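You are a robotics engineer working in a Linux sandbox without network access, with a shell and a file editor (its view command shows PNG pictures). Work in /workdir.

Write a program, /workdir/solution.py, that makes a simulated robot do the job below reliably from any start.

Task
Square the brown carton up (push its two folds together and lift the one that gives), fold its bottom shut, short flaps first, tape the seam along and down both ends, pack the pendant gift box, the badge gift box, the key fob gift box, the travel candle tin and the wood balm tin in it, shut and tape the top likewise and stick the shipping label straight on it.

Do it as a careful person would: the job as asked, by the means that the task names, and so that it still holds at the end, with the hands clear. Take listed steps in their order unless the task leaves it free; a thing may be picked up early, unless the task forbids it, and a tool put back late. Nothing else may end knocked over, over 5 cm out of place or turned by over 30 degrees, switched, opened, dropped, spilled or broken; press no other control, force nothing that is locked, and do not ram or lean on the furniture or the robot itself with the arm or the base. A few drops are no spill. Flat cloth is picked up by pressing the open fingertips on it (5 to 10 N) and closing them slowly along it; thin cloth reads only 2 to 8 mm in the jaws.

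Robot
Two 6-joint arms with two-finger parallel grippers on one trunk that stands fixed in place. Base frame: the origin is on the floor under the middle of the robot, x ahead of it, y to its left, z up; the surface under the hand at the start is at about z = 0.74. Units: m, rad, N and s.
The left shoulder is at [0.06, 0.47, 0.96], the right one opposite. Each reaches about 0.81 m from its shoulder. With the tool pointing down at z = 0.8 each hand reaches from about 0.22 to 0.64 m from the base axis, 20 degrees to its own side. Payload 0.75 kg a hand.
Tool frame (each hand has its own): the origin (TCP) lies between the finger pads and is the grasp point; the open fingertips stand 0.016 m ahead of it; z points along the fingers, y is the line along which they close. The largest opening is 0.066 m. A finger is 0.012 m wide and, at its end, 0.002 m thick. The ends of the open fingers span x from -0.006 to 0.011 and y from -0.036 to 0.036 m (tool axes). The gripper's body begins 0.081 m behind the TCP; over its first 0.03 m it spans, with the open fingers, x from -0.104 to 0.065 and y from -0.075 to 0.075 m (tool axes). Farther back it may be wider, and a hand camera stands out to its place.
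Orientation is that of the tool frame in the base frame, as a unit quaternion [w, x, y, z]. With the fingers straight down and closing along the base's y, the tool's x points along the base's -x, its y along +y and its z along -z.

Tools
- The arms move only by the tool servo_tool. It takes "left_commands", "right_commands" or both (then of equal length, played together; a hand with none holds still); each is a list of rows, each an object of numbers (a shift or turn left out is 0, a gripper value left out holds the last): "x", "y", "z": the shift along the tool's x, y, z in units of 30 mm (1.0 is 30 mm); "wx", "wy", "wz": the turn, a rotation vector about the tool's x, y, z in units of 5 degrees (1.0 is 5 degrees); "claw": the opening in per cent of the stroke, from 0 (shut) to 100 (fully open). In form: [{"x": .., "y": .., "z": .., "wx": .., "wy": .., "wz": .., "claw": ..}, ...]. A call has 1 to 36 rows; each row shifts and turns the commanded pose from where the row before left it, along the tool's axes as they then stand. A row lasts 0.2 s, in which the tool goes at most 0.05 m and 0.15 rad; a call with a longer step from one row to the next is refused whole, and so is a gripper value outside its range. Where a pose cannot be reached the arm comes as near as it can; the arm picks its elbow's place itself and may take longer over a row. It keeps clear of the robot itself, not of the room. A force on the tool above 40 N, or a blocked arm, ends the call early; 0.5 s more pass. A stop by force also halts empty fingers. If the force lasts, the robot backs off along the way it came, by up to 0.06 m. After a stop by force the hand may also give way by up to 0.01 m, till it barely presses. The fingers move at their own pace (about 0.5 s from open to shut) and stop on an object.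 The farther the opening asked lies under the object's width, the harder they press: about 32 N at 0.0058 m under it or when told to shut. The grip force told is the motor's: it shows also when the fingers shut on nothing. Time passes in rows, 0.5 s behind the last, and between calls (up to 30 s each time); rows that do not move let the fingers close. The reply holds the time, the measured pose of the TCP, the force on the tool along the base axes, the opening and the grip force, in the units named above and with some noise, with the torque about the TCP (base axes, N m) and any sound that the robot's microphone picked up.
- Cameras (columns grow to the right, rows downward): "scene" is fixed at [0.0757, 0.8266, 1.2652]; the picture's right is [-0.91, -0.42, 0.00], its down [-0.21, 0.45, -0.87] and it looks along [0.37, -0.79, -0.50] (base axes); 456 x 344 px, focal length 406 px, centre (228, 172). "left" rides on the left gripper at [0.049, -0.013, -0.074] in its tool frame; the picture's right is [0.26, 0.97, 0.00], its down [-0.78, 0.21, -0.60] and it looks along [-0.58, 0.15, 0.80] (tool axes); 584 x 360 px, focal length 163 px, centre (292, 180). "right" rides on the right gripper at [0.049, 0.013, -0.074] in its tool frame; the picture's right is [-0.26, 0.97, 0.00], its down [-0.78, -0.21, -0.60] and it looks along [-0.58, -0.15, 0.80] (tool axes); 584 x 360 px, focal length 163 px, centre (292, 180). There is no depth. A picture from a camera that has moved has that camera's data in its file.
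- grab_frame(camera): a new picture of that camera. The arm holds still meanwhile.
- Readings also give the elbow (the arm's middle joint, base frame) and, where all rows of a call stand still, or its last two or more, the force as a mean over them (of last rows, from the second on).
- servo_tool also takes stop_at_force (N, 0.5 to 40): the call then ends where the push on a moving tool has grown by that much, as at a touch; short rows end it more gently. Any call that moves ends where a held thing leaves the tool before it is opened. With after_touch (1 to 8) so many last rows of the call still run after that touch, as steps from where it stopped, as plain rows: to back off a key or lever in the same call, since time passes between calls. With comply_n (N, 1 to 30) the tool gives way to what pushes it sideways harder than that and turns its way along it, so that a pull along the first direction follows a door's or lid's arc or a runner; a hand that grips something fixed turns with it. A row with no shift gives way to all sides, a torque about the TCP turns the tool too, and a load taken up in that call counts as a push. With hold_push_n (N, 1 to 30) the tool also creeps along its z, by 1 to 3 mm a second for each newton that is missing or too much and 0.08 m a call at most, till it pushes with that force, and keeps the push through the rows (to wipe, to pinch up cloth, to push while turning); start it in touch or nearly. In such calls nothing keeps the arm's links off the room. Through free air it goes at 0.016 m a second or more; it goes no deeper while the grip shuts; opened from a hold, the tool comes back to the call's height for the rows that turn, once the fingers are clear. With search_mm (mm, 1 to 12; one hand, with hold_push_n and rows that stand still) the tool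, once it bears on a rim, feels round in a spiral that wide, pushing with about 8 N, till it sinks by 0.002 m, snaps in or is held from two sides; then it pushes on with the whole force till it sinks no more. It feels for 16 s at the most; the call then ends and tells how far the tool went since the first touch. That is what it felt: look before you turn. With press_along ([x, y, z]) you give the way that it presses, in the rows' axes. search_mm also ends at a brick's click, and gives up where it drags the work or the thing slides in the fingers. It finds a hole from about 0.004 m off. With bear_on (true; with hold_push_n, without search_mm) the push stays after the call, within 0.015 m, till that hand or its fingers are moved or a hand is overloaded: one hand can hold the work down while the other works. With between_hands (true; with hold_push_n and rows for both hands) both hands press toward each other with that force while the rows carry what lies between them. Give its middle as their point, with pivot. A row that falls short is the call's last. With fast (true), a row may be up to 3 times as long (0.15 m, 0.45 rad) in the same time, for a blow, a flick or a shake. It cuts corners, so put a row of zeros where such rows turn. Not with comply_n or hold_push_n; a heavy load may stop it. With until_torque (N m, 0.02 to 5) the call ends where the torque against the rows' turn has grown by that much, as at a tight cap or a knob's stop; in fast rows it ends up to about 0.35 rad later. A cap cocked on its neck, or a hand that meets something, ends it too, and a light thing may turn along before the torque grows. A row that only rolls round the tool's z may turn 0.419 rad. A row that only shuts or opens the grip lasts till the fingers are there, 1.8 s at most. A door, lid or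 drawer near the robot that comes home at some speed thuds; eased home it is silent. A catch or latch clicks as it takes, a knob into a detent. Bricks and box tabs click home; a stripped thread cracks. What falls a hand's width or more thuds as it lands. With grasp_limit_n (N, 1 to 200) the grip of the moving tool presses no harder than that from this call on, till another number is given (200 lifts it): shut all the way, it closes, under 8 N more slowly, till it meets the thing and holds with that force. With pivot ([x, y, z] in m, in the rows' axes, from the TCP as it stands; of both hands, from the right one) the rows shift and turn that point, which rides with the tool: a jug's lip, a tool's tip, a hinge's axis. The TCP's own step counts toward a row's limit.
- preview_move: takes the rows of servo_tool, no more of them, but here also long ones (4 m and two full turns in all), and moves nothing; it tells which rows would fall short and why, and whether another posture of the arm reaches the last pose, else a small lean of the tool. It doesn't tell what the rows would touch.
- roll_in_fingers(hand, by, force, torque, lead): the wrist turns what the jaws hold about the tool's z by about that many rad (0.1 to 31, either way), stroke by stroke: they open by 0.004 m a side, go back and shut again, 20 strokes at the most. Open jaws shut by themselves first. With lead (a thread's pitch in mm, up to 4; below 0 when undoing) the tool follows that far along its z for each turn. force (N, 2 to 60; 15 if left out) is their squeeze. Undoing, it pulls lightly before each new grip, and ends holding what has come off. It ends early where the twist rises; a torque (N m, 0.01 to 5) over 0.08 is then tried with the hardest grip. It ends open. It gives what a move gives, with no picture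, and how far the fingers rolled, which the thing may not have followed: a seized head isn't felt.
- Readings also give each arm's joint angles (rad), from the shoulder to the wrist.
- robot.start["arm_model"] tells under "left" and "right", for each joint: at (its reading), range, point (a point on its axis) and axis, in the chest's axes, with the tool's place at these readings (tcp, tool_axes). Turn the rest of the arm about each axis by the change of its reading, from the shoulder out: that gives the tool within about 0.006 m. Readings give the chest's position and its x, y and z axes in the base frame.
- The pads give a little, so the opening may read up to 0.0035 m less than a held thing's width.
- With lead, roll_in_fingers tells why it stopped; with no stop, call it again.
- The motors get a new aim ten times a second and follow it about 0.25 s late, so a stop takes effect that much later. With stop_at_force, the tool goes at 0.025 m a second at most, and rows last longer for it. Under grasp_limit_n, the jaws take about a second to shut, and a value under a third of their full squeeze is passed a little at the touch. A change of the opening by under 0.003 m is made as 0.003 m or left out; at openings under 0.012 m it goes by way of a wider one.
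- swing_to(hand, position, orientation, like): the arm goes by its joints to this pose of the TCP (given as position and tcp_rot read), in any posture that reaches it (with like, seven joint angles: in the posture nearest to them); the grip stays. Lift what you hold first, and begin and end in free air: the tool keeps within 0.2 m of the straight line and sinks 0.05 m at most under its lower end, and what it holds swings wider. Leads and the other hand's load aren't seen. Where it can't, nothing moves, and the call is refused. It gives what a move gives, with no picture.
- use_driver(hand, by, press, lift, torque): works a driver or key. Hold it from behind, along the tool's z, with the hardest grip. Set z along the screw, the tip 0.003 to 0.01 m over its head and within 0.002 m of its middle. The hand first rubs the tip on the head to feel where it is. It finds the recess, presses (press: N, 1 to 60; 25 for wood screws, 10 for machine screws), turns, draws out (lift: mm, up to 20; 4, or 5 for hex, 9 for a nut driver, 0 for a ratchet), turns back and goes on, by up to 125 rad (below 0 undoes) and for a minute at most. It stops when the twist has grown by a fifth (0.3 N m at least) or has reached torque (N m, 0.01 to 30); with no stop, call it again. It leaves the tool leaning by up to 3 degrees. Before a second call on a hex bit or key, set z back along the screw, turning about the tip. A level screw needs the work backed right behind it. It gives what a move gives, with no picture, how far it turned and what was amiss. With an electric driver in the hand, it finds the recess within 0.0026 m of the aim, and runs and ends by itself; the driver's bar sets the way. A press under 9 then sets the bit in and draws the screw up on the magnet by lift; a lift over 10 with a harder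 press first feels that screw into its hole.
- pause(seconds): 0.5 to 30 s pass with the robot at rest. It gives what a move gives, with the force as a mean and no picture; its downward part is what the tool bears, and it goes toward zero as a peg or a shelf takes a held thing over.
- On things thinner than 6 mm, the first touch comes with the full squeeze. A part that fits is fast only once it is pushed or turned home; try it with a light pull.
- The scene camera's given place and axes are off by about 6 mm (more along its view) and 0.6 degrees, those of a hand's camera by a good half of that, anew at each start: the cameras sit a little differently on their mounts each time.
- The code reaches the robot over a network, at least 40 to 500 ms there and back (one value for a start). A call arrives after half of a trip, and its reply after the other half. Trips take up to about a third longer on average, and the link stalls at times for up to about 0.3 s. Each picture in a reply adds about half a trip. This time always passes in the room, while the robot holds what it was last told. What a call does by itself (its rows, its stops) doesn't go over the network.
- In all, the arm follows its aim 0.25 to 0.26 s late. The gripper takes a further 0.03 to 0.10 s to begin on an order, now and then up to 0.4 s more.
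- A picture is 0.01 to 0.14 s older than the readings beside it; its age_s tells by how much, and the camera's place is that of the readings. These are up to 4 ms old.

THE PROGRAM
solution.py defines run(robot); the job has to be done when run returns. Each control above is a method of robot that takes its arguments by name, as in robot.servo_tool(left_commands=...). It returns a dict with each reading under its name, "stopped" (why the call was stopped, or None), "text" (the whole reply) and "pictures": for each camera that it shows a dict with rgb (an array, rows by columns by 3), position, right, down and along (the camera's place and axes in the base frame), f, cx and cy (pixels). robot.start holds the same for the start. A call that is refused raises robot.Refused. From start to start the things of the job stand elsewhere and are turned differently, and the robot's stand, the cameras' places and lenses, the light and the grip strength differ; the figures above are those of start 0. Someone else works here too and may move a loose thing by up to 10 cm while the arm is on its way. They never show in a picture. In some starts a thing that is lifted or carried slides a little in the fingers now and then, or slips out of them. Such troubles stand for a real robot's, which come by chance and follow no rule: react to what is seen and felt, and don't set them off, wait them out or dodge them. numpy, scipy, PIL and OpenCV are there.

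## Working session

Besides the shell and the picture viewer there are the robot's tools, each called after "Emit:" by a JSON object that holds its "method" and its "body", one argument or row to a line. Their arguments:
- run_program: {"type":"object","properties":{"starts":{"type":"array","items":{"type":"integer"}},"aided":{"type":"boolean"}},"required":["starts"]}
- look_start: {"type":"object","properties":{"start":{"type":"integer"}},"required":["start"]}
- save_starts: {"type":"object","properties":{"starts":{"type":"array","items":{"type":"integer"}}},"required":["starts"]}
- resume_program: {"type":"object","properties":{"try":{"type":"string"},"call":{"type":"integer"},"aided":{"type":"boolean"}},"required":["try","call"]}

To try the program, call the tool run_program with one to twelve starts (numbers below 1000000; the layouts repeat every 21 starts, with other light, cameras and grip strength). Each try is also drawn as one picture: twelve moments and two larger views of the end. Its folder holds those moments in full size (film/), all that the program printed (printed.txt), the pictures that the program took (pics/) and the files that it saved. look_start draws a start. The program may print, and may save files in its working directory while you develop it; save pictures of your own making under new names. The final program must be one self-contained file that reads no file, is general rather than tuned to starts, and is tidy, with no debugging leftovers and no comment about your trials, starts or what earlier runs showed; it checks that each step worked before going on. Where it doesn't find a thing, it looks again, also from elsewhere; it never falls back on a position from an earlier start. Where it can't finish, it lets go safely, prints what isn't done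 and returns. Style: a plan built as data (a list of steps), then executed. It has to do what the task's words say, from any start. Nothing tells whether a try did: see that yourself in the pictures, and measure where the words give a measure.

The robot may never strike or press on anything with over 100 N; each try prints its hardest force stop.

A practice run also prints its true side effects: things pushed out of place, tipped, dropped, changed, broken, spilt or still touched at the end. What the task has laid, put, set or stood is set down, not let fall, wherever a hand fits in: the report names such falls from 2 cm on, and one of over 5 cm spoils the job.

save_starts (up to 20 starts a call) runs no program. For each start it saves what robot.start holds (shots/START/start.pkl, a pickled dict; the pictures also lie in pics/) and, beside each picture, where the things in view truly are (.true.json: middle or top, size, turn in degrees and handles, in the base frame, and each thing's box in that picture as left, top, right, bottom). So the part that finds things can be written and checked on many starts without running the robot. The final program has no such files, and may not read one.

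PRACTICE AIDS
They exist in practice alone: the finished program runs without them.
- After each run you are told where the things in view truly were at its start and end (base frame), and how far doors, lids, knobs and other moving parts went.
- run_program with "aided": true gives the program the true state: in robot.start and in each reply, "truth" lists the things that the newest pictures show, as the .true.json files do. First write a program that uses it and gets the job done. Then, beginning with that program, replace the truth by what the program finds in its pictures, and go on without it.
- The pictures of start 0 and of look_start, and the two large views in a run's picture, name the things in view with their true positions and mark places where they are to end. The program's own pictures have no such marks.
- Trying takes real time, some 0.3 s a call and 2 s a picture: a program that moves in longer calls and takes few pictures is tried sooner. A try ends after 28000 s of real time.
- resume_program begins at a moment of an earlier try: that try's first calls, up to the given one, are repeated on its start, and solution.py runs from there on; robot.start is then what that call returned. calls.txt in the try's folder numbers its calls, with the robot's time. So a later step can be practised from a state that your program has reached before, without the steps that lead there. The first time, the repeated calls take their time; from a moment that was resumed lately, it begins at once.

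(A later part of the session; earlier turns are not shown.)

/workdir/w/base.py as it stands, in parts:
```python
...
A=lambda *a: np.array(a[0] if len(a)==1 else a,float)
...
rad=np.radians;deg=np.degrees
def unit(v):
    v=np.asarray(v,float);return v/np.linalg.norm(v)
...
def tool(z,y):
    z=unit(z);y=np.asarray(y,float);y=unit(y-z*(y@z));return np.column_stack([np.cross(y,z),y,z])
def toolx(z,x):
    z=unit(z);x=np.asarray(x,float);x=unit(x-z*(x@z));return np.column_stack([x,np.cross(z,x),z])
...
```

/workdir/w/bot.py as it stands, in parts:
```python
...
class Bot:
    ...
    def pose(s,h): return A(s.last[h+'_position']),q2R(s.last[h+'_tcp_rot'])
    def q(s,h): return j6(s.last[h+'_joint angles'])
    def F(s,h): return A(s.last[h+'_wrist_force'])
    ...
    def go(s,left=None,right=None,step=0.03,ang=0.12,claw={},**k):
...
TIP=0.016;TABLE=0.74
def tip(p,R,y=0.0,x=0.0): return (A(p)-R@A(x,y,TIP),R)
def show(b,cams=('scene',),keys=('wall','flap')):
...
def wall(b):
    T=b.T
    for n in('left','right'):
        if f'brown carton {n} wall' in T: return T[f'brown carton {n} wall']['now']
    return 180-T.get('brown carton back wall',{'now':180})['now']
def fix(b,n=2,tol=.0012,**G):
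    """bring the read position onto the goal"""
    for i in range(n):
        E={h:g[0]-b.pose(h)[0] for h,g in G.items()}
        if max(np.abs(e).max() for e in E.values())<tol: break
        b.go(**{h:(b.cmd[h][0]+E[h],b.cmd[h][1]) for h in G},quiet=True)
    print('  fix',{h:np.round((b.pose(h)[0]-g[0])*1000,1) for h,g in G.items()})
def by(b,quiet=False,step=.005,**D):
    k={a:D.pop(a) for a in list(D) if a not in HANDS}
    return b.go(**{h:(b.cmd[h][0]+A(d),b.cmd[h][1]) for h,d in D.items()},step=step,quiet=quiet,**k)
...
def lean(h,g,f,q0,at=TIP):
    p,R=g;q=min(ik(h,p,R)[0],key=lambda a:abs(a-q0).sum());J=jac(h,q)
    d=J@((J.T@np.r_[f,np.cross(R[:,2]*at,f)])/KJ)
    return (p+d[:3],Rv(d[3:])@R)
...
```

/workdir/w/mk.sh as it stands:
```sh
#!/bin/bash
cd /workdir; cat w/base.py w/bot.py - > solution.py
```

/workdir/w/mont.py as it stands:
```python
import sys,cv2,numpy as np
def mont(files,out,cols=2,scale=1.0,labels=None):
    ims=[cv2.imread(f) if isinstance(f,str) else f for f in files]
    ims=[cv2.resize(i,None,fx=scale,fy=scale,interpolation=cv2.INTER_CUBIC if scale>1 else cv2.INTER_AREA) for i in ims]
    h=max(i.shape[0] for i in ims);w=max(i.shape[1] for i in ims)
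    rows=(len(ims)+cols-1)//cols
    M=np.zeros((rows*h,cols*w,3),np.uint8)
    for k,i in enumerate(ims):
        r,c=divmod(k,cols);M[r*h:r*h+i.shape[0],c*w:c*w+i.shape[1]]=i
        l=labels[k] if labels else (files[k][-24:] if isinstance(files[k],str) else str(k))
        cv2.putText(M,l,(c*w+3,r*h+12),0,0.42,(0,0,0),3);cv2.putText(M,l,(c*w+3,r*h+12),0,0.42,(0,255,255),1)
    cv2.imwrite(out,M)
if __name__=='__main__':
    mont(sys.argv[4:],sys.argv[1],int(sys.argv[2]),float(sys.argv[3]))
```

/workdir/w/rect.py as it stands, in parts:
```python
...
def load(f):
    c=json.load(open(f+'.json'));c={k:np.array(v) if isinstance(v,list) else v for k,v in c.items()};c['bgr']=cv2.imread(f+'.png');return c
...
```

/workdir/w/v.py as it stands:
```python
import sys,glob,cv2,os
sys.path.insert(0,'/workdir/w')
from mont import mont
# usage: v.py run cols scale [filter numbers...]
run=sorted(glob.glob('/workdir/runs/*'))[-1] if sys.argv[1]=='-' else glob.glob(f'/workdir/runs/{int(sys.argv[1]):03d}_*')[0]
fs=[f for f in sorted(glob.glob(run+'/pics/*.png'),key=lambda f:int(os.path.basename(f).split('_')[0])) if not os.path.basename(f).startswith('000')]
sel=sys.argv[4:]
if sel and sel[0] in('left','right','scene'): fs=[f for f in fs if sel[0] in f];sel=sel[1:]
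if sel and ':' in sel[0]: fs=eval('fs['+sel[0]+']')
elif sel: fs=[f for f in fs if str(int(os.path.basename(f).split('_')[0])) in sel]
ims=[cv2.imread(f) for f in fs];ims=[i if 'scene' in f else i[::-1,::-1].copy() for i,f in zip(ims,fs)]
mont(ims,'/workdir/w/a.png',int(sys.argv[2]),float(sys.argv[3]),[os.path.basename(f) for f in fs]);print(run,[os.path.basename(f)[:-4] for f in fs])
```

View /workdir/runs/015_start16/film.png

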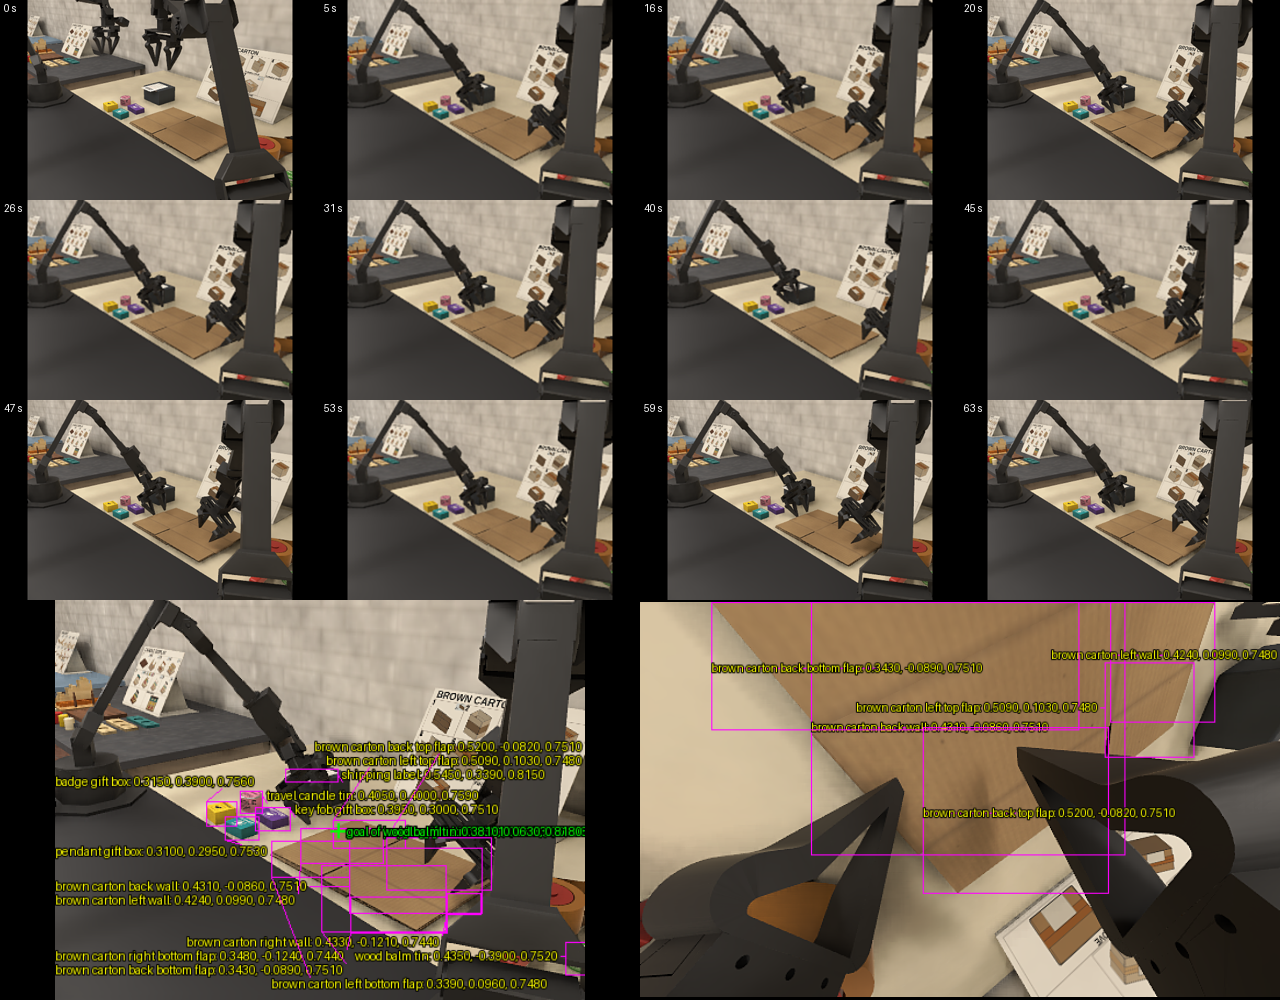

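```bash
cd /workdir; python3 - <<'E'
import json,glob
for f in sorted(glob.glob('shots/16/pics/*.true.json'))[:3]:
    T=json.load(open(f));print(f)
    T=T if isinstance(T,list) else T.get('things',T)
    for t in T: print('  ',{k:v for k,v in t.items() if k!='box'})
E
```

```text
shots/16/pics/000_left.true.json
   {'name': 'pendant gift box', 'centre': [0.31, 0.295, 0.753], 'size': [0.06, 0.045, 0.026], 'yaw': -86.0, 'tilt': 0, 'foot_top_z': [0.74, 0.766]}
   {'name': 'brown carton inside', 'top': [0.38, 0.105, 0.818], 'size': [0.208, 0.138], 'yaw': -90.0}
   {'name': 'badge gift box', 'centre': [0.315, 0.39, 0.756], 'size': [0.052, 0.052, 0.032], 'yaw': -96.0, 'tilt': 0, 'foot_top_z': [0.74, 0.772]}
   {'name': 'key fob gift box', 'centre': [0.395, 0.3, 0.751], 'size': [0.075, 0.046, 0.022], 'yaw': -93.0, 'tilt': 0, 'foot_top_z': [0.74, 0.762]}
   {'name': 'travel candle tin', 'centre': [0.405, 0.4, 0.759], 'size': [0.052, 0.049, 0.038], 'yaw': -90.0, 'tilt': 0, 'foot_top_z': [0.74, 0.778]}
   {'name': 'wood balm tin', 'centre': [0.435, -0.39, 0.752], 'size': [0.046, 0.044, 0.024], 'yaw': -90.0, 'tilt': 0, 'foot_top_z': [0.74, 0.764]}
   {'name': 'shipping label', 'centre': [0.54, 0.34, 0.815], 'size': [0.076, 0.114, 0.0], 'yaw': -90.0, 'tilt': 0, 'foot_top_z': [0.814, 0.816]}
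   {'name': 'brown carton back bottom flap', 'centre': [0.336, -0.045, 0.751], 'handles': [[0.306, -0.081, 0.751]], 'moves': 'turns', 'axis': [0.0, -1.0, 0.0], 'pivot': [0.374, -0.045, 0.751], 'now': 0.0, 'shut_open': [90.0, 0.0]}
   {'name': 'brown carton right bottom flap', 'centre': [0.34, -0.08, 0.744], 'handles': [[0.31, -0.056, 0.744]], 'moves': 'turns', 'axis': [0.0, 1.0, -0.03], 'pivot': [0.378, -0.08, 0.744], 'now': -0.0, 'shut_open': [90.0, 0.0]}
   {'name': 'brown carton back wall', 'centre': [0.425, -0.045, 0.751], 'moves': 'turns', 'axis': [-1.0, 0.0, 0.0], 'pivot': [0.425, -0.155, 0.749], 'now': 178.0, 'shut_open': [90.0, 0.0]}
   {'name': 'brown carton front bottom flap', 'centre': [0.336, 0.105, 0.742], 'handles': [[0.306, 0.141, 0.742]], 'moves': 'turns', 'axis': [0.0, 1.0, 0.0], 'pivot': [0.374, 0.105, 0.742], 'now': 0.0, 'shut_open': [90.0, 0.0]}
   {'name': 'brown carton left bottom flap', 'centre': [0.34, 0.14, 0.748], 'handles': [[0.31, 0.116, 0.749]], 'moves': 'turns', 'axis': [0.0, -1.0, 0.03], 'pivot': [0.378, 0.14, 0.748], 'now': 0.0, 'shut_open': [90.0, 0.0]}
   {'name': 'brown carton right wall', 'centre': [0.425, -0.08, 0.744], 'moves': 'turns', 'axis': [-1.0, 0.0, 0.0], 'pivot': [0.425, -0.005, 0.743], 'now': 2.0, 'shut_open': [90.0, 0.0]}
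   {'name': 'brown carton left wall', 'centre': [0.425, 0.14, 0.748], 'moves': 'turns', 'axis': [-1.0, 0.0, 0.0], 'pivot': [0.425, 0.065, 0.749], 'now': 2.0, 'shut_open': [90.0, 0.0]}
   {'name': 'label feeder', 'centre': [0.566, 0.34, 0.777], 'size': [0.12, 0.118, 0.075], 'yaw': -90.0, 'tilt': 0, 'foot_top_z': [0.74, 0.815]}
   {'name': 'brown carton back top flap', 'centre': [0.514, -0.045, 0.751], 'handles': [[0.544, -0.045, 0.751]], 'moves': 'turns', 'axis': [0.0, 1.0, 0.0], 'pivot': [0.476, -0.045, 0.751], 'now': 0.0, 'shut_open': [90.0, 0.0]}
shots/16/pics/000_right.true.json
   {'name': 'pendant gift box', 'centre': [0.31, 0.295, 0.753], 'size': [0.06, 0.045, 0.026], 'yaw': -86.0, 'tilt': 0, 'foot_top_z': [0.74, 0.766]}
   {'name': 'brown carton inside', 'top': [0.38, 0.105, 0.818], 'size': [0.208, 0.138], 'yaw': -90.0}
   {'name': 'badge gift box', 'centre': [0.315, 0.39, 0.756], 'size': [0.052, 0.052, 0.032], 'yaw': -96.0, 'tilt': 0, 'foot_top_z': [0.74, 0.772]}
   {'name': 'key fob gift box', 'centre': [0.395, 0.3, 0.751], 'size': [0.075, 0.046, 0.022], 'yaw': -93.0, 'tilt': 0, 'foot_top_z': [0.74, 0.762]}
   {'name': 'travel candle tin', 'centre': [0.405, 0.4, 0.759], 'size': [0.052, 0.049, 0.038], 'yaw': -90.0, 'tilt': 0, 'foot_top_z': [0.74, 0.778]}
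   {'name': 'wood balm tin', 'centre': [0.435, -0.39, 0.752], 'size': [0.046, 0.044, 0.024], 'yaw': -90.0, 'tilt': 0, 'foot_top_z': [0.74, 0.764]}
   {'name': 'shipping label', 'centre': [0.54, 0.34, 0.815], 'size': [0.076, 0.114, 0.0], 'yaw': -90.0, 'tilt': 0, 'foot_top_z': [0.814, 0.816]}
   {'name': 'brown carton back bottom flap', 'centre': [0.336, -0.045, 0.751], 'handles': [[0.306, -0.081, 0.751]], 'moves': 'turns', 'axis': [0.0, -1.0, 0.0], 'pivot': [0.374, -0.045, 0.751], 'now': 0.0, 'shut_open': [90.0, 0.0]}
   {'name': 'brown carton right bottom flap', 'centre': [0.34, -0.08, 0.744], 'handles': [[0.31, -0.056, 0.744]], 'moves': 'turns', 'axis': [0.0, 1.0, -0.03], 'pivot': [0.378, -0.08, 0.744], 'now': -0.0, 'shut_open': [90.0, 0.0]}
   {'name': 'brown carton back wall', 'centre': [0.425, -0.045, 0.751], 'moves': 'turns', 'axis': [-1.0, 0.0, 0.0], 'pivot': [0.425, -0.155, 0.749], 'now': 178.0, 'shut_open': [90.0, 0.0]}
   {'name': 'brown carton front bottom flap', 'centre': [0.336, 0.105, 0.742], 'handles': [[0.306, 0.141, 0.742]], 'moves': 'turns', 'axis': [0.0, 1.0, 0.0], 'pivot': [0.374, 0.105, 0.742], 'now': 0.0, 'shut_open': [90.0, 0.0]}
   {'name': 'brown carton left bottom flap', 'centre': [0.34, 0.14, 0.748], 'handles': [[0.31, 0.116, 0.749]], 'moves': 'turns', 'axis': [0.0, -1.0, 0.03], 'pivot': [0.378, 0.14, 0.748], 'now': 0.0, 'shut_open': [90.0, 0.0]}
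   {'name': 'brown carton right wall', 'centre': [0.425, -0.08, 0.744], 'moves': 'turns', 'axis': [-1.0, 0.0, 0.0], 'pivot': [0.425, -0.005, 0.743], 'now': 2.0, 'shut_open': [90.0, 0.0]}
   {'name': 'brown carton left wall', 'centre': [0.425, 0.14, 0.748], 'moves': 'turns', 'axis': [-1.0, 0.0, 0.0], 'pivot': [0.425, 0.065, 0.749], 'now': 2.0, 'shut_open': [90.0, 0.0]}
   {'name': 'label feeder', 'centre': [0.566, 0.34, 0.777], 'size': [0.12, 0.118, 0.075], 'yaw': -90.0, 'tilt': 0, 'foot_top_z': [0.74, 0.815]}
   {'name': 'brown carton back top flap', 'centre': [0.514, -0.045, 0.751], 'handles': [[0.544, -0.045, 0.751]], 'moves': 'turns', 'axis': [0.0, 1.0, 0.0], 'pivot': [0.476, -0.045, 0.751], 'now': 0.0, 'shut_open': [90.0, 0.0]}
shots/16/pics/000_scene.true.json
   {'name': 'pendant gift box', 'centre': [0.31, 0.295, 0.753], 'size': [0.06, 0.045, 0.026], 'yaw': -86.0, 'tilt': 0, 'foot_top_z': [0.74, 0.766]}
   {'name': 'brown carton inside', 'top': [0.38, 0.105, 0.818], 'size': [0.208, 0.138], 'yaw': -90.0}
   {'name': 'badge gift box', 'centre': [0.315, 0.39, 0.756], 'size': [0.052, 0.052, 0.032], 'yaw': -96.0, 'tilt': 0, 'foot_top_z': [0.74, 0.772]}
   {'name': 'key fob gift box', 'centre': [0.395, 0.3, 0.751], 'size': [0.075, 0.046, 0.022], 'yaw': -93.0, 'tilt': 0, 'foot_top_z': [0.74, 0.762]}
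   {'name': 'travel candle tin', 'centre': [0.405, 0.4, 0.759], 'size': [0.052, 0.049, 0.038], 'yaw': -90.0, 'tilt': 0, 'foot_top_z': [0.74, 0.778]}
   {'name': 'wood balm tin', 'centre': [0.435, -0.39, 0.752], 'size': [0.046, 0.044, 0.024], 'yaw': -90.0, 'tilt': 0, 'foot_top_z': [0.74, 0.764]}
   {'name': 'shipping label', 'centre': [0.54, 0.34, 0.815], 'size': [0.076, 0.114, 0.0], 'yaw': -90.0, 'tilt': 0, 'foot_top_z': [0.814, 0.816]}
   {'name': 'brown carton back bottom flap', 'centre': [0.336, -0.045, 0.751], 'handles': [[0.306, -0.081, 0.751]], 'moves': 'turns', 'axis': [0.0, -1.0, 0.0], 'pivot': [0.374, -0.045, 0.751], 'now': 0.0, 'shut_open': [90.0, 0.0]}
   {'name': 'brown carton right bottom flap', 'centre': [0.34, -0.08, 0.744], 'handles': [[0.31, -0.056, 0.744]], 'moves': 'turns', 'axis': [0.0, 1.0, -0.03], 'pivot': [0.378, -0.08, 0.744], 'now': -0.0, 'shut_open': [90.0, 0.0]}
   {'name': 'brown carton back wall', 'centre': [0.425, -0.045, 0.751], 'moves': 'turns', 'axis': [-1.0, 0.0, 0.0], 'pivot': [0.425, -0.155, 0.749], 'now': 178.0, 'shut_open': [90.0, 0.0]}
   {'name': 'brown carton front bottom flap', 'centre': [0.336, 0.105, 0.742], 'handles': [[0.306, 0.141, 0.742]], 'moves': 'turns', 'axis': [0.0, 1.0, 0.0], 'pivot': [0.374, 0.105, 0.742], 'now': 0.0, 'shut_open': [90.0, 0.0]}
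   {'name': 'brown carton left bottom flap', 'centre': [0.34, 0.14, 0.748], 'handles': [[0.31, 0.116, 0.749]], 'moves': 'turns', 'axis': [0.0, -1.0, 0.03], 'pivot': [0.378, 0.14, 0.748], 'now': 0.0, 'shut_open': [90.0, 0.0]}
   {'name': 'brown carton right wall', 'centre': [0.425, -0.08, 0.744], 'moves': 'turns', 'axis': [-1.0, 0.0, 0.0], 'pivot': [0.425, -0.005, 0.743], 'now': 2.0, 'shut_open': [90.0, 0.0]}
   {'name': 'brown carton left wall', 'centre': [0.425, 0.14, 0.748], 'moves': 'turns', 'axis': [-1.0, 0.0, 0.0], 'pivot': [0.425, 0.065, 0.749], 'now': 2.0, 'shut_open': [90.0, 0.0]}
   {'name': 'label feeder', 'centre': [0.566, 0.34, 0.777], 'size': [0.12, 0.118, 0.075], 'yaw': -90.0, 'tilt': 0, 'foot_top_z': [0.74, 0.815]}
   {'name': 'brown carton back top flap', 'centre': [0.514, -0.045, 0.751], 'handles': [[0.544, -0.045, 0.751]], 'moves': 'turns', 'axis': [0.0, 1.0, 0.0], 'pivot': [0.476, -0.045, 0.751], 'now': 0.0, 'shut_open': [90.0, 0.0]}
```

```bash
cd /workdir; cat >> w/bot.py <<'E'
def tipat(b,h): p,R=b.pose(h);return p+R[:,2]*TIP
def plant(b,h,p,R,top=.752,low=.715,step=.006,lag=.011):
    """lower the tip until it no longer follows"""
    z=top;prev=None
    while z>low:
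        b.go(**{h:tip(A(p[0],p[1],z),R)},quiet=True,step=.01);t=tipat(b,h)[2]
        if prev is not None and prev-t<step*.4 and t-z>.006: break
        prev=t;z-=step
    print('  plant',h,'%.4f'%t,'cmd %.3f'%z,b.F(h));return t
E
w/mk.sh <<'E'
def run(robot):
    b=Bot(robot)
    RL=lambda t: toolx([0,-np.sin(rad(t)),-np.cos(rad(t))],Y)
    RR=lambda t: toolx([0,np.sin(rad(t)),-np.cos(rad(t))],Y)
    pl=A(.425,.215+.014,0);pr=A(.425,-.155-.025,0)
    b.go(left=tip(pl+Z*.86,RL(22)),right=tip(pr+Z*.86,RR(5)),claw={'left':20,'right':50},quiet=True)
    b.go(left=tip(pl+Z*.765,RL(22)),right=tip(pr+Z*.765,RR(5)),quiet=True)
    zl=plant(b,'left',pl,RL(22));zr=plant(b,'right',pr,RR(5))
    b.go(right=tip(pr+Z*(zr+.02),RR(5)),quiet=True)
    g=tip(pr+Z*(zr+.004),RR(5));b.go(right=g,quiet=True);fix(b,right=g)
    show(b,('left','right'))
    cl=b.cmd['left'];off=b.cmd['right'][0]-g[0]
    by(b,right=[0,.035,0])
    y0=tipat(b,'right')[1];print('y0',y0)
    for th,F in((2,8),(8,10),(8,18),(8,25),(14,20),(22,10),(35,6),(50,5)):
        d=A(0,.15*(1-np.cos(rad(th))),.15*(np.sin(rad(th))-np.sin(rad(2))))
        p=A(pr[0],y0,zr+.004)+d;u=unit(A(0,.37,0)-d)
        g=tip(p+off+Z*(.012 if th>2 else 0),RR(5))
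        b.go(left=lean('left',cl,-u*F*.7*A(1,1,0),b.q('left')),right=lean('right',g,u*F,b.q('right')),step=.005,quiet=True)
        print(th,F,'R',np.round((tipat(b,'right')-p)*1000),b.F('right'),'L',np.round(tipat(b,'left'),3),b.F('left'),b.last['stopped'])
        show(b,('scene',),())
        if th>=22 and wall(b)<8: break
    show(b,('left','right'))
    by(b,right=[0,-.04,0],step=.01);by(b,right=[0,-.04,0.03],step=.01)
    show(b,('scene',))
    robot.pause(seconds=10);show(b,('scene',))
E
```

```text
(no output)
```

Emit:
{"method": "run_program", "body": {
  "starts": [16],
  "aided": true
}}

```text
start 16: the program ran to its end; ended at 43 s after 38 calls; force stops 0; side effects: order carton left is still touched; picture: runs/016_start16/film.png
truly, at the start (base frame, m): pendant gift box middle [0.31, 0.295, 0.753], turned -86.0 degrees; brown carton inside top [0.38, 0.105, 0.818], turned -90.0 degrees; badge gift box middle [0.315, 0.39, 0.756], turned -96.0 degrees; key fob gift box middle [0.395, 0.3, 0.751], turned -93.0 degrees; travel candle tin middle [0.405, 0.4, 0.759], turned -90.0 degrees; wood balm tin middle [0.435, -0.39, 0.752], turned -90.0 degrees; shipping label middle [0.54, 0.34, 0.815], turned -90.0 degrees; brown carton back bottom flap middle [0.336, -0.045, 0.751], turned to 0.0 degrees (shut 90.0, open 0.0); brown carton right bottom flap middle [0.34, -0.08, 0.744], turned to -0.0 degrees (shut 90.0, open 0.0); brown carton back wall middle [0.425, -0.045, 0.751], turned to 178.0 degrees (shut 90.0, open 0.0); brown carton front bottom flap middle [0.336, 0.105, 0.742], turned to 0.0 degrees (shut 90.0, open 0.0); brown carton left bottom flap middle [0.34, 0.14, 0.748], turned to 0.0 degrees (shut 90.0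, open 0.0); brown carton right wall middle [0.425, -0.08, 0.744], turned to 2.0 degrees (shut 90.0, open 0.0); brown carton left wall middle [0.425, 0.14, 0.748], turned to 2.0 degrees (shut 90.0, open 0.0); label feeder middle [0.566, 0.34, 0.777], turned -90.0 degrees; brown carton back top flap middle [0.514, -0.045, 0.751], turned to 0.0 degrees (shut 90.0, open 0.0)
truly, at the end (base frame, m): brown carton middle [0.419, 0.105, 0.742], turned -92.0 degrees; pendant gift box middle [0.31, 0.295, 0.753], turned -86.0 degrees; brown carton inside top [0.375, 0.107, 0.818], turned -92.0 degrees; badge gift box middle [0.315, 0.39, 0.756], turned -96.0 degrees; key fob gift box middle [0.395, 0.3, 0.751], turned -93.0 degrees; travel candle tin middle [0.405, 0.4, 0.759], turned -90.0 degrees; wood balm tin middle [0.435, -0.39, 0.752], turned -90.0 degrees; shipping label middle [0.54, 0.34, 0.815], turned -90.0 degrees; brown carton left wall middle [0.421, 0.14, 0.748], turned to 2.0 degrees (shut 90.0, open 0.0); brown carton left top flap middle [0.505, 0.137, 0.748], turned to 0.0 degrees (shut 90.0, open 0.0); red tape gun middle [0.449, -0.283, 0.769], turned 5.0 degrees; brown carton left bottom flap middle [0.336, 0.143, 0.748], turned to 0.0 degrees (shut 90.0, open 0.0); brown carton front top flap middle [0.508, 0.102, 0.742], turned to 0.0 degrees (shut 90.0, open 0.0); brown carton front bottom flap middle [0.33, 0.108, 0.742], turned to 0.0 degrees (shut 90.0, open 0.0); brown carton right wall middle [0.413, -0.08, 0.744], turned to 2.0 degrees (shut 90.0, open 0.0); label feeder middle [0.566, 0.34, 0.777], turned -90.0 degrees
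truly, parts that move: brown carton back bottom flap turns from 90 (shut) to 0 (open) degrees: 0 at the start, 0 to 0 on the way, 0 at the end; brown carton right bottom flap turns from 90 (shut) to 0 (open) degrees: -0 at the start, -0 to 0.1 on the way, 0.1 at the end; brown carton back wall turns from 90 (shut) to 0 (open) degrees: 178 at the start, 178 to 178 on the way, 178 at the end; brown carton front bottom flap turns from 90 (shut) to 0 (open) degrees: 0 at the start, 0 to 0 on the way, 0 at the end; brown carton left bottom flap turns from 90 (shut) to 0 (open) degrees: 0 at the start, 0 to 0 on the way, 0 at the end; brown carton right wall turns from 90 (shut) to 0 (open) degrees: 2 at the start, 2 to 2 on the way, 2 at the end; brown carton left wall turns from 90 (shut) to 0 (open) degrees: 2 at the start, 2 to 2.1 on the way, 2 at the end; brown carton back top flap turns from 90 (shut) to 0 (open) degrees: 0 at the start, 0 to 0 on the way, 0 at the end
  plant left 0.7380 cmd 0.728 [-10.2   4.3  17. ]
  plant right 0.7408 cmd 0.728 [-6.4 -5.5 19.7]
  fix {'right': array([-0.2,  0.4, -0.7])}
   >> 18 C [0.425, 0.105, 0.742] yaw -90.0 tilt 0; lewa 2; riwa 2; leto 0; ribo -0; bawa 178; lebo 0; frto 0
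19 r goal [ 0.424 -0.151  0.756] err [ 1.7 -5.6  1.1] [ 0.3  0.4 -0.1] F [-5.6 -9.   3. ] gap 0.0331  t 18.8
y0 -0.1556310022890615
2 8 R [ 1.  0. -4.] [ 6.  -4.3  4.2] L [0.432 0.226 0.738] [-4.2  7.6 13.3] None
   >> 21 C [0.427, 0.116, 0.742] yaw -90.0 tilt 0; lewa 2; leto 0; ribo -0; bawa 178; lebo 0; frto 0; babo 0
8 10 R [-5.  1. -3.] [ 5.2 -4.5 -4.7] L [0.432 0.226 0.738] [-3.5  8.5 11.9] None
   >> 23 C [0.425, 0.117, 0.747] yaw -91.0 tilt 3; lewa 2; leto 0; ribo -0; bawa 178; lebo 0; frto 0; babo 0
8 18 R [-8.  1. -1.] [ -2.  -16.9  -3.5] L [0.433 0.226 0.738] [-6.7 15.6 11.8] None
   >> 25 C [0.425, 0.117, 0.747] yaw -92.0 tilt 3; lewa 2; leto 0; bawa 178; ribo -0; lebo 0; frto 0; bato 0
8 25 R [-7.  2.  0.] [ -4.8 -25.4  -1.1] L [0.433 0.227 0.738] [-6.5 21.5 11.3] None
   >> 27 C [0.426, 0.118, 0.748] yaw -92.0 tilt 3; lewa 2; leto 0; bawa 178; ribo -0; lebo 0; frto 0; bato 0
14 20 R [-7.  0. -4.] [  0.3 -16.8  -4.6] L [0.433 0.227 0.738] [-5.9 17.7 13. ] None
   >> 29 C [0.426, 0.118, 0.751] yaw -92.0 tilt 5; lewa 2.1; leto 0; bawa 178; ribo -0; lebo 0; frto 0; bato 0
22 10 R [-8. -4. -7.] [-0.8 -8.5 -4.1] L [0.434 0.227 0.738] [ 0.9  9.7 12.9] None
   >> 31 C [0.425, 0.119, 0.756] yaw -92.0 tilt 8; lewa 2.1; leto 0; bawa 178; ribo -0; lebo 0; frto 0; bato 0
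   >> 33 C [0.425, 0.119, 0.756] yaw -92.0 tilt 8; lewa 2.1; leto 0; bawa 178; ribo -0; lebo 0; frto 0; bato 0
34 r goal [ 0.411 -0.168  0.822] err [-2.5  2.8 -7.8] [-0.1  1.3  0. ] F [ 6.2  4.5 -2.1] gap 0.0331  t 30.4
35 r goal [ 0.411 -0.208  0.852] err [-0.6  4.  -6.5] [ 0.4  0.8 -0. ] F [ 6.   4.4 -3.7] gap 0.0331  t 32.0
   >> 36 C [0.419, 0.106, 0.742] yaw -92.0 tilt 0; lewa 2; leto 0; lebo 0; frto 0; frbo 0; riwa 2
   >> 37 C [0.419, 0.105, 0.742] yaw -92.0 tilt 0; lewa 2; leto 0; lebo 0; frto 0; frbo 0; riwa 2
```

```bash
cd /workdir; python3 w/v.py - 3 1.0 17 18 27 31 32 33
```

```text
/workdir/runs/016_start16 ['032_scene']
```

View /workdir/w/a.png

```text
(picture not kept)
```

```bash
cd /workdir; ls runs/016_start16/pics/*.png | tr '\n' ' '; python3 w/v.py - 2 1.0 left; cp w/a.png w/b.png;  python3 w/v.py - 2 1.0 right; python3 -c "
import cv2,numpy as np
a=cv2.imread('/workdir/w/a.png');b=cv2.imread('/workdir/w/b.png');cv2.imwrite('/workdir/w/a.png',np.vstack([b,a]))"
```

```text
runs/016_start16/pics/000_left.png runs/016_start16/pics/000_right.png runs/016_start16/pics/000_scene.png runs/016_start16/pics/019_left.png runs/016_start16/pics/020_right.png runs/016_start16/pics/024_scene.png runs/016_start16/pics/026_scene.png runs/016_start16/pics/028_scene.png runs/016_start16/pics/030_scene.png runs/016_start16/pics/032_scene.png runs/016_start16/pics/034_scene.png runs/016_start16/pics/035_left.png runs/016_start16/pics/036_right.png runs/016_start16/pics/039_scene.png runs/016_start16/pics/042_scene.png /workdir/runs/016_start16 ['019_left', '035_left']
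/workdir/runs/016_start16 ['020_right', '036_right']
```

View /workdir/w/a.png

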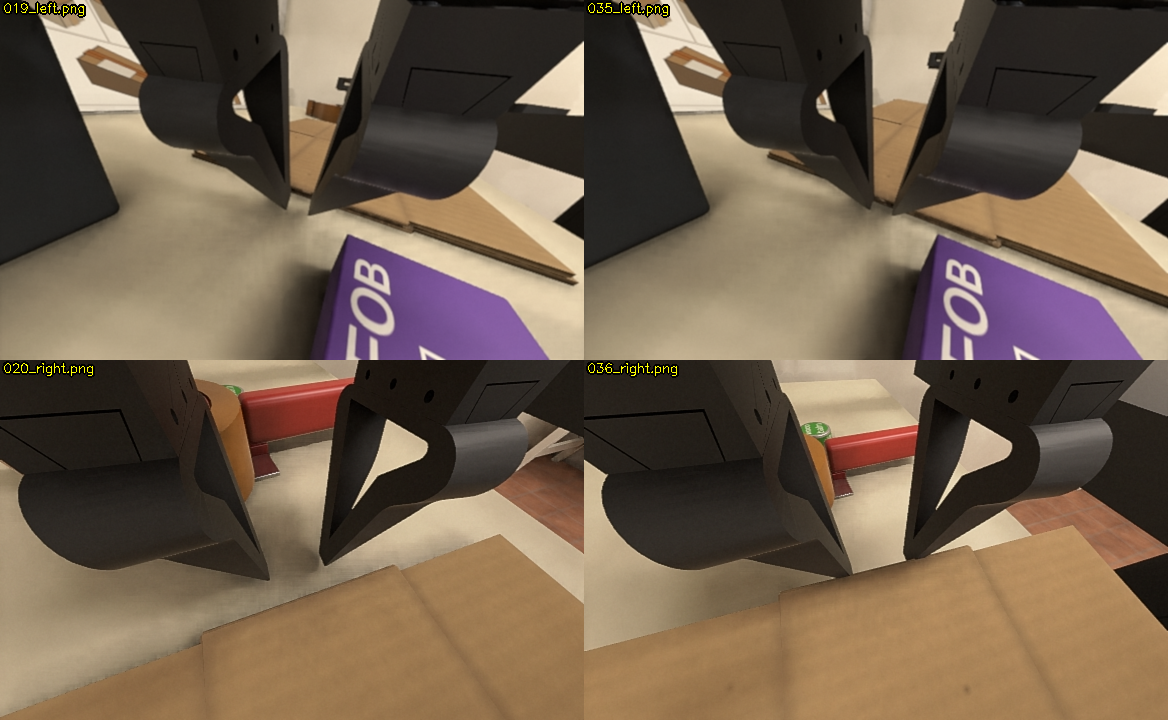

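```bash
cd /workdir; cat >> w/bot.py <<'E'
def pt(b,h,y=0.,x=0.): p,R=b.pose(h);return p+R@A(x,y,TIP)
E
w/mk.sh <<'E'
def run(robot):
    b=Bot(robot)
    RL=lambda t: tool([0,-np.sin(rad(t)),-np.cos(rad(t))],Y)
    RR=lambda t: tool([0,np.sin(rad(t)),-np.cos(rad(t))],Y)
    C=A(.425,.105,0);Q=np.eye(3)
    L=lambda y,z,t=33: tip(C+Q@A(0,.11+y,z),Q@RL(t),y=0.033)
    R=lambda y,z,t=20: tip(C+Q@A(0,-.26+y,z),Q@RR(t),y=-0.033)
    tl=lambda: pt(b,'left',.033);tr=lambda: pt(b,'right',-.033)
    b.go(left=L(.012,.86),right=R(-.012,.86),quiet=True)
    b.go(left=L(.012,.76),right=R(-.012,.76),quiet=True)
    b.go(left=L(.012,.724),right=R(-.012,.732),quiet=True,step=.005)
    zl,zr=tl()[2],tr()[2];print(zl,zr,b.F('left'),b.F('right'))
    hl,hr=.003,.009
    b.go(left=L(.012,.765),right=R(-.012,.77),quiet=True)
    b.go(left=L(.005,zl+hl),right=R(-.004,zr+hr),quiet=True)
    fix(b,left=L(.004,zl+hl),right=R(-.003,zr+hr),n=3,tol=.0005)
    by(b,right=Q@A(0,.007,0),quiet=True)
    c=dict(b.cmd)
    for th,F in((2,8),(6,10),(6,14),(6,18),(6,24),(10,20),(15,14),(20,10),(28,8)):
        d=A(0,.15*(1-np.cos(rad(th))),.15*(np.sin(rad(th))-np.sin(rad(2))));u=unit(A(0,.37,0)-d)
        g=(c['right'][0]+d+Z*(.014 if th>2 else 0),c['right'][1])
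        b.go(left=lean('left',c['left'],-u*F*A(1,1,0)-Z,b.q('left')),right=lean('right',g,u*F,b.q('right')),step=.005,quiet=True)
        print(th,F,'R',np.round((tr()-A(.425,-.155,zr))*1000),b.F('right'),'L',np.round((tl()-A(.425,.215,zl))*1000),b.F('left'),b.last['stopped'])
        show(b,('scene',),())
        if th>=15 and wall(b)<4: break
    show(b,('left','right'))
    by(b,right=[0,-.03,0],left=[0,.01,0],step=.01,quiet=True);by(b,right=[0,-.04,0.03],step=.01,quiet=True)
    show(b,('scene',))
    robot.pause(seconds=10);show(b,('scene',))
E
```

```text
(no output)
```

Emit:
{"method": "run_program", "body": {
  "starts": [16],
  "aided": true
}}

```text
start 16: the program ran to its end; ended at 39 s after 34 calls; force stops 0; side effects: none; picture: runs/017_start16/film.png
truly, at the start (base frame, m): pendant gift box middle [0.31, 0.295, 0.753], turned -86.0 degrees; brown carton inside top [0.38, 0.105, 0.818], turned -90.0 degrees; badge gift box middle [0.315, 0.39, 0.756], turned -96.0 degrees; key fob gift box middle [0.395, 0.3, 0.751], turned -93.0 degrees; travel candle tin middle [0.405, 0.4, 0.759], turned -90.0 degrees; wood balm tin middle [0.435, -0.39, 0.752], turned -90.0 degrees; shipping label middle [0.54, 0.34, 0.815], turned -90.0 degrees; brown carton back bottom flap middle [0.336, -0.045, 0.751], turned to 0.0 degrees (shut 90.0, open 0.0); brown carton right bottom flap middle [0.34, -0.08, 0.744], turned to -0.0 degrees (shut 90.0, open 0.0); brown carton back wall middle [0.425, -0.045, 0.751], turned to 178.0 degrees (shut 90.0, open 0.0); brown carton front bottom flap middle [0.336, 0.105, 0.742], turned to 0.0 degrees (shut 90.0, open 0.0); brown carton left bottom flap middle [0.34, 0.14, 0.748], turned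 to 0.0 degrees (shut 90.0, open 0.0); brown carton right wall middle [0.425, -0.08, 0.744], turned to 2.0 degrees (shut 90.0, open 0.0); brown carton left wall middle [0.425, 0.14, 0.748], turned to 2.0 degrees (shut 90.0, open 0.0); label feeder middle [0.566, 0.34, 0.777], turned -90.0 degrees; brown carton back top flap middle [0.514, -0.045, 0.751], turned to 0.0 degrees (shut 90.0, open 0.0)
truly, at the end (base frame, m): brown carton middle [0.419, 0.102, 0.742], turned -92.0 degrees; pendant gift box middle [0.31, 0.295, 0.753], turned -86.0 degrees; brown carton inside top [0.375, 0.104, 0.818], turned -92.0 degrees; badge gift box middle [0.315, 0.39, 0.756], turned -96.0 degrees; key fob gift box middle [0.395, 0.3, 0.751], turned -93.0 degrees; travel candle tin middle [0.405, 0.4, 0.759], turned -90.0 degrees; wood balm tin middle [0.435, -0.39, 0.752], turned -90.0 degrees; shipping label middle [0.54, 0.34, 0.815], turned -90.0 degrees; brown carton left wall middle [0.42, 0.138, 0.751], turned to 3.8 degrees (shut 90.0, open 0.0); brown carton left top flap middle [0.505, 0.135, 0.751], turned to -0.0 degrees (shut 90.0, open 0.0); brown carton left bottom flap middle [0.335, 0.14, 0.751], turned to -0.0 degrees (shut 90.0, open 0.0); brown carton front top flap middle [0.508, 0.1, 0.742], turned to 0.5 degrees (shut 90.0, open 0.0); brown carton front bottom flap middle [0.331, 0.105, 0.742], turned to 0.3 degrees (shut 90.0, open 0.0); brown carton right wall middle [0.414, -0.083, 0.747], turned to 3.8 degrees (shut 90.0, open 0.0); brown carton back wall middle [0.415, -0.047, 0.755], turned to 176.2 degrees (shut 90.0, open 0.0); red tape gun middle [0.449, -0.283, 0.769], turned 5.0 degrees
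truly, parts that move: brown carton back bottom flap turns from 90 (shut) to 0 (open) degrees: 0 at the start, 0 to 0 on the way, -0 at the end; brown carton right bottom flap turns from 90 (shut) to 0 (open) degrees: -0 at the start, -0 to -0 on the way, -0 at the end; brown carton back wall turns from 90 (shut) to 0 (open) degrees: 178 at the start, 152.2 to 178 on the way, 176.2 at the end; brown carton front bottom flap turns from 90 (shut) to 0 (open) degrees: 0 at the start, 0 to 0.3 on the way, 0.3 at the end; brown carton left bottom flap turns from 90 (shut) to 0 (open) degrees: 0 at the start, 0 to 0 on the way, -0 at the end; brown carton right wall turns from 90 (shut) to 0 (open) degrees: 2 at the start, 2 to 27.8 on the way, 3.8 at the end; brown carton left wall turns from 90 (shut) to 0 (open) degrees: 2 at the start, 2 to 27.8 on the way, 3.8 at the end; brown carton back top flap turns from 90 (shut) to 0 (open) degrees: 0 at the start, 0 to 0 on the way, 0 at the end
0.7323284569681582 0.7417043153379406 [-7.9  7.4 17.6] [-2.4 -2.1 10.3]
  fix {'left': array([ 0.8, -0.5, -0.1]), 'right': array([ 0.1,  0.5, -0.4])}
2 8 R [ 2.  3. 10.] [ -2.5 -10.3   3.8] L [2. 3. 3.] [-5.4  8.6  2.1] None
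   >> 11 riwa 2; lewa 2; bawa 178; leto 0; ribo -0; lebo 0; frto 0; babo 0; bato 0
6 10 R [-5.  5. 20.] [ 2.5 -7.5 -5.2] L [3. 4. 3.] [-1.3 11.3  1.3] None
   >> 13 riwa 2; lewa 2; bawa 178; leto 0; ribo -0; lebo 0; frto -0; babo 0; bato 0
6 14 R [-6.  5. 21.] [ -1.4 -12.   -4.1] L [4. 4. 3.] [-1.7 12.1  0.9] None
   >> 15 riwa 6.4; lewa 6.4; bawa 173.6; leto 0; ribo -0; lebo 0; babo 0; frto -0; bato 0
6 18 R [-6.  6. 22.] [ -1.8 -17.5  -2.9] L [5. 4. 3.] [-4.6 19.6  1. ] None
   >> 17 riwa 6.8; lewa 6.8; bawa 173.2; leto 0; ribo -0; rito -0; lebo 0; babo 0; frto -0
6 24 R [-4.  7. 24.] [ -5.  -26.5  -0.4] L [7. 4. 3.] [-4.6 24.4  0.2] None
   >> 19 riwa 7.6; lewa 7.6; bawa 172.4; leto 0; ribo -0; rito -0; lebo 0; babo 0; frto 0
10 20 R [-5.  7. 29.] [ -0.7 -19.2  -3.9] L [7. 3. 4.] [-1.  20.3  0.4] None
   >> 21 riwa 9.5; lewa 9.5; bawa 170.5; leto 0; ribo -0; rito -0; lebo 0; babo 0; frto 0
15 14 R [-4.  9. 41.] [  2.  -10.2  -3.4] L [6. 3. 4.] [-1.2 13.2 -0.3] None
   >> 23 lewa 14.6; riwa 14.6; bawa 165.4; leto 0; ribo -0; rito -0; lebo 0; babo 0; frto 0
20 10 R [-6. 12. 53.] [ -0.4 -10.1  -3.8] L [6. 3. 4.] [3.3 8.8 0. ] None
   >> 25 lewa 19.3; riwa 19.3; bawa 160.7; leto 0; ribo -0; rito -0; lebo 0; babo 0; frto 0
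28 8 R [-5. 19. 73.] [-1.1 -6.  -3. ] L [5. 2. 4.] [-1.1  7.7  0. ] None
   >> 27 C [0.426, 0.108, 0.742] yaw -91.0 tilt 0; lewa 27.6; riwa 27.6; leto 0; bawa 152.4; ribo -0; rito -0; lebo 0; babo 0
   >> 29 C [0.426, 0.108, 0.742] yaw -91.0 tilt 0; lewa 27.8; riwa 27.8; leto 0; bawa 152.2; ribo -0; lebo 0; rito -0; babo 0
   >> 32 C [0.419, 0.102, 0.742] yaw -92.0 tilt 0; lewa 3.8; leto -0; lebo -0; frbo 0.3; riwa 3.8; bawa 176.2; rito 0
   >> 33 C [0.419, 0.102, 0.742] yaw -92.0 tilt 0; lewa 3.8; leto -0; lebo -0; frbo 0.3; riwa 3.8; bawa 176.2; rito 0
```

```bash
cd /workdir; for r in 003 004 005 006 007 008; do echo $r $(ls runs/${r}_*/pics/*.png | xargs -n1 basename | tr '\n' ' '); done; python3 w/v.py 7 3 0.8 right
```

```text
003 000_left.png 000_right.png 000_scene.png 006_right.png 009_right.png 011_right.png 013_right.png 016_right.png 018_right.png 021_right.png 022_scene.png
004 000_left.png 000_right.png 000_scene.png 002_right.png 004_right.png 007_right.png 009_right.png
005 000_left.png 000_right.png 000_scene.png 003_right.png 006_right.png 010_right.png 015_right.png 020_right.png 026_left.png 028_left.png 032_left.png 037_left.png
006 000_left.png 000_right.png 000_scene.png 005_left.png 008_left.png 010_left.png 011_right.png 015_left.png 016_scene.png
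007 000_left.png 000_right.png 000_scene.png 005_left.png 007_left.png 010_left.png
008 000_left.png 000_right.png 000_scene.png 003_left.png 004_right.png 008_scene.png 010_scene.png 011_right.png 012_left.pngTraceback (most recent call last):
  File "/workdir/w/v.py", line 12, in <module>
    mont(ims,'/workdir/w/a.png',int(sys.argv[2]),float(sys.argv[3]),[os.path.basename(f) for f in fs]);print(run,[os.path.basename(f)[:-4] for f in fs])
    ~~~~^^^^^^^^^^^^^^^^^^^^^^^^^^^^^^^^^^^^^^^^^^^^^^^^^^^^^^^^^^^^^^^^^^^^^^^^^^^^^^^^^^^^^^^^^^^^^^
  File "/workdir/w/mont.py", line 5, in mont
    h=max(i.shape[0] for i in ims);w=max(i.shape[1] for i in ims)
ValueError: max() iterable argument is empty
```

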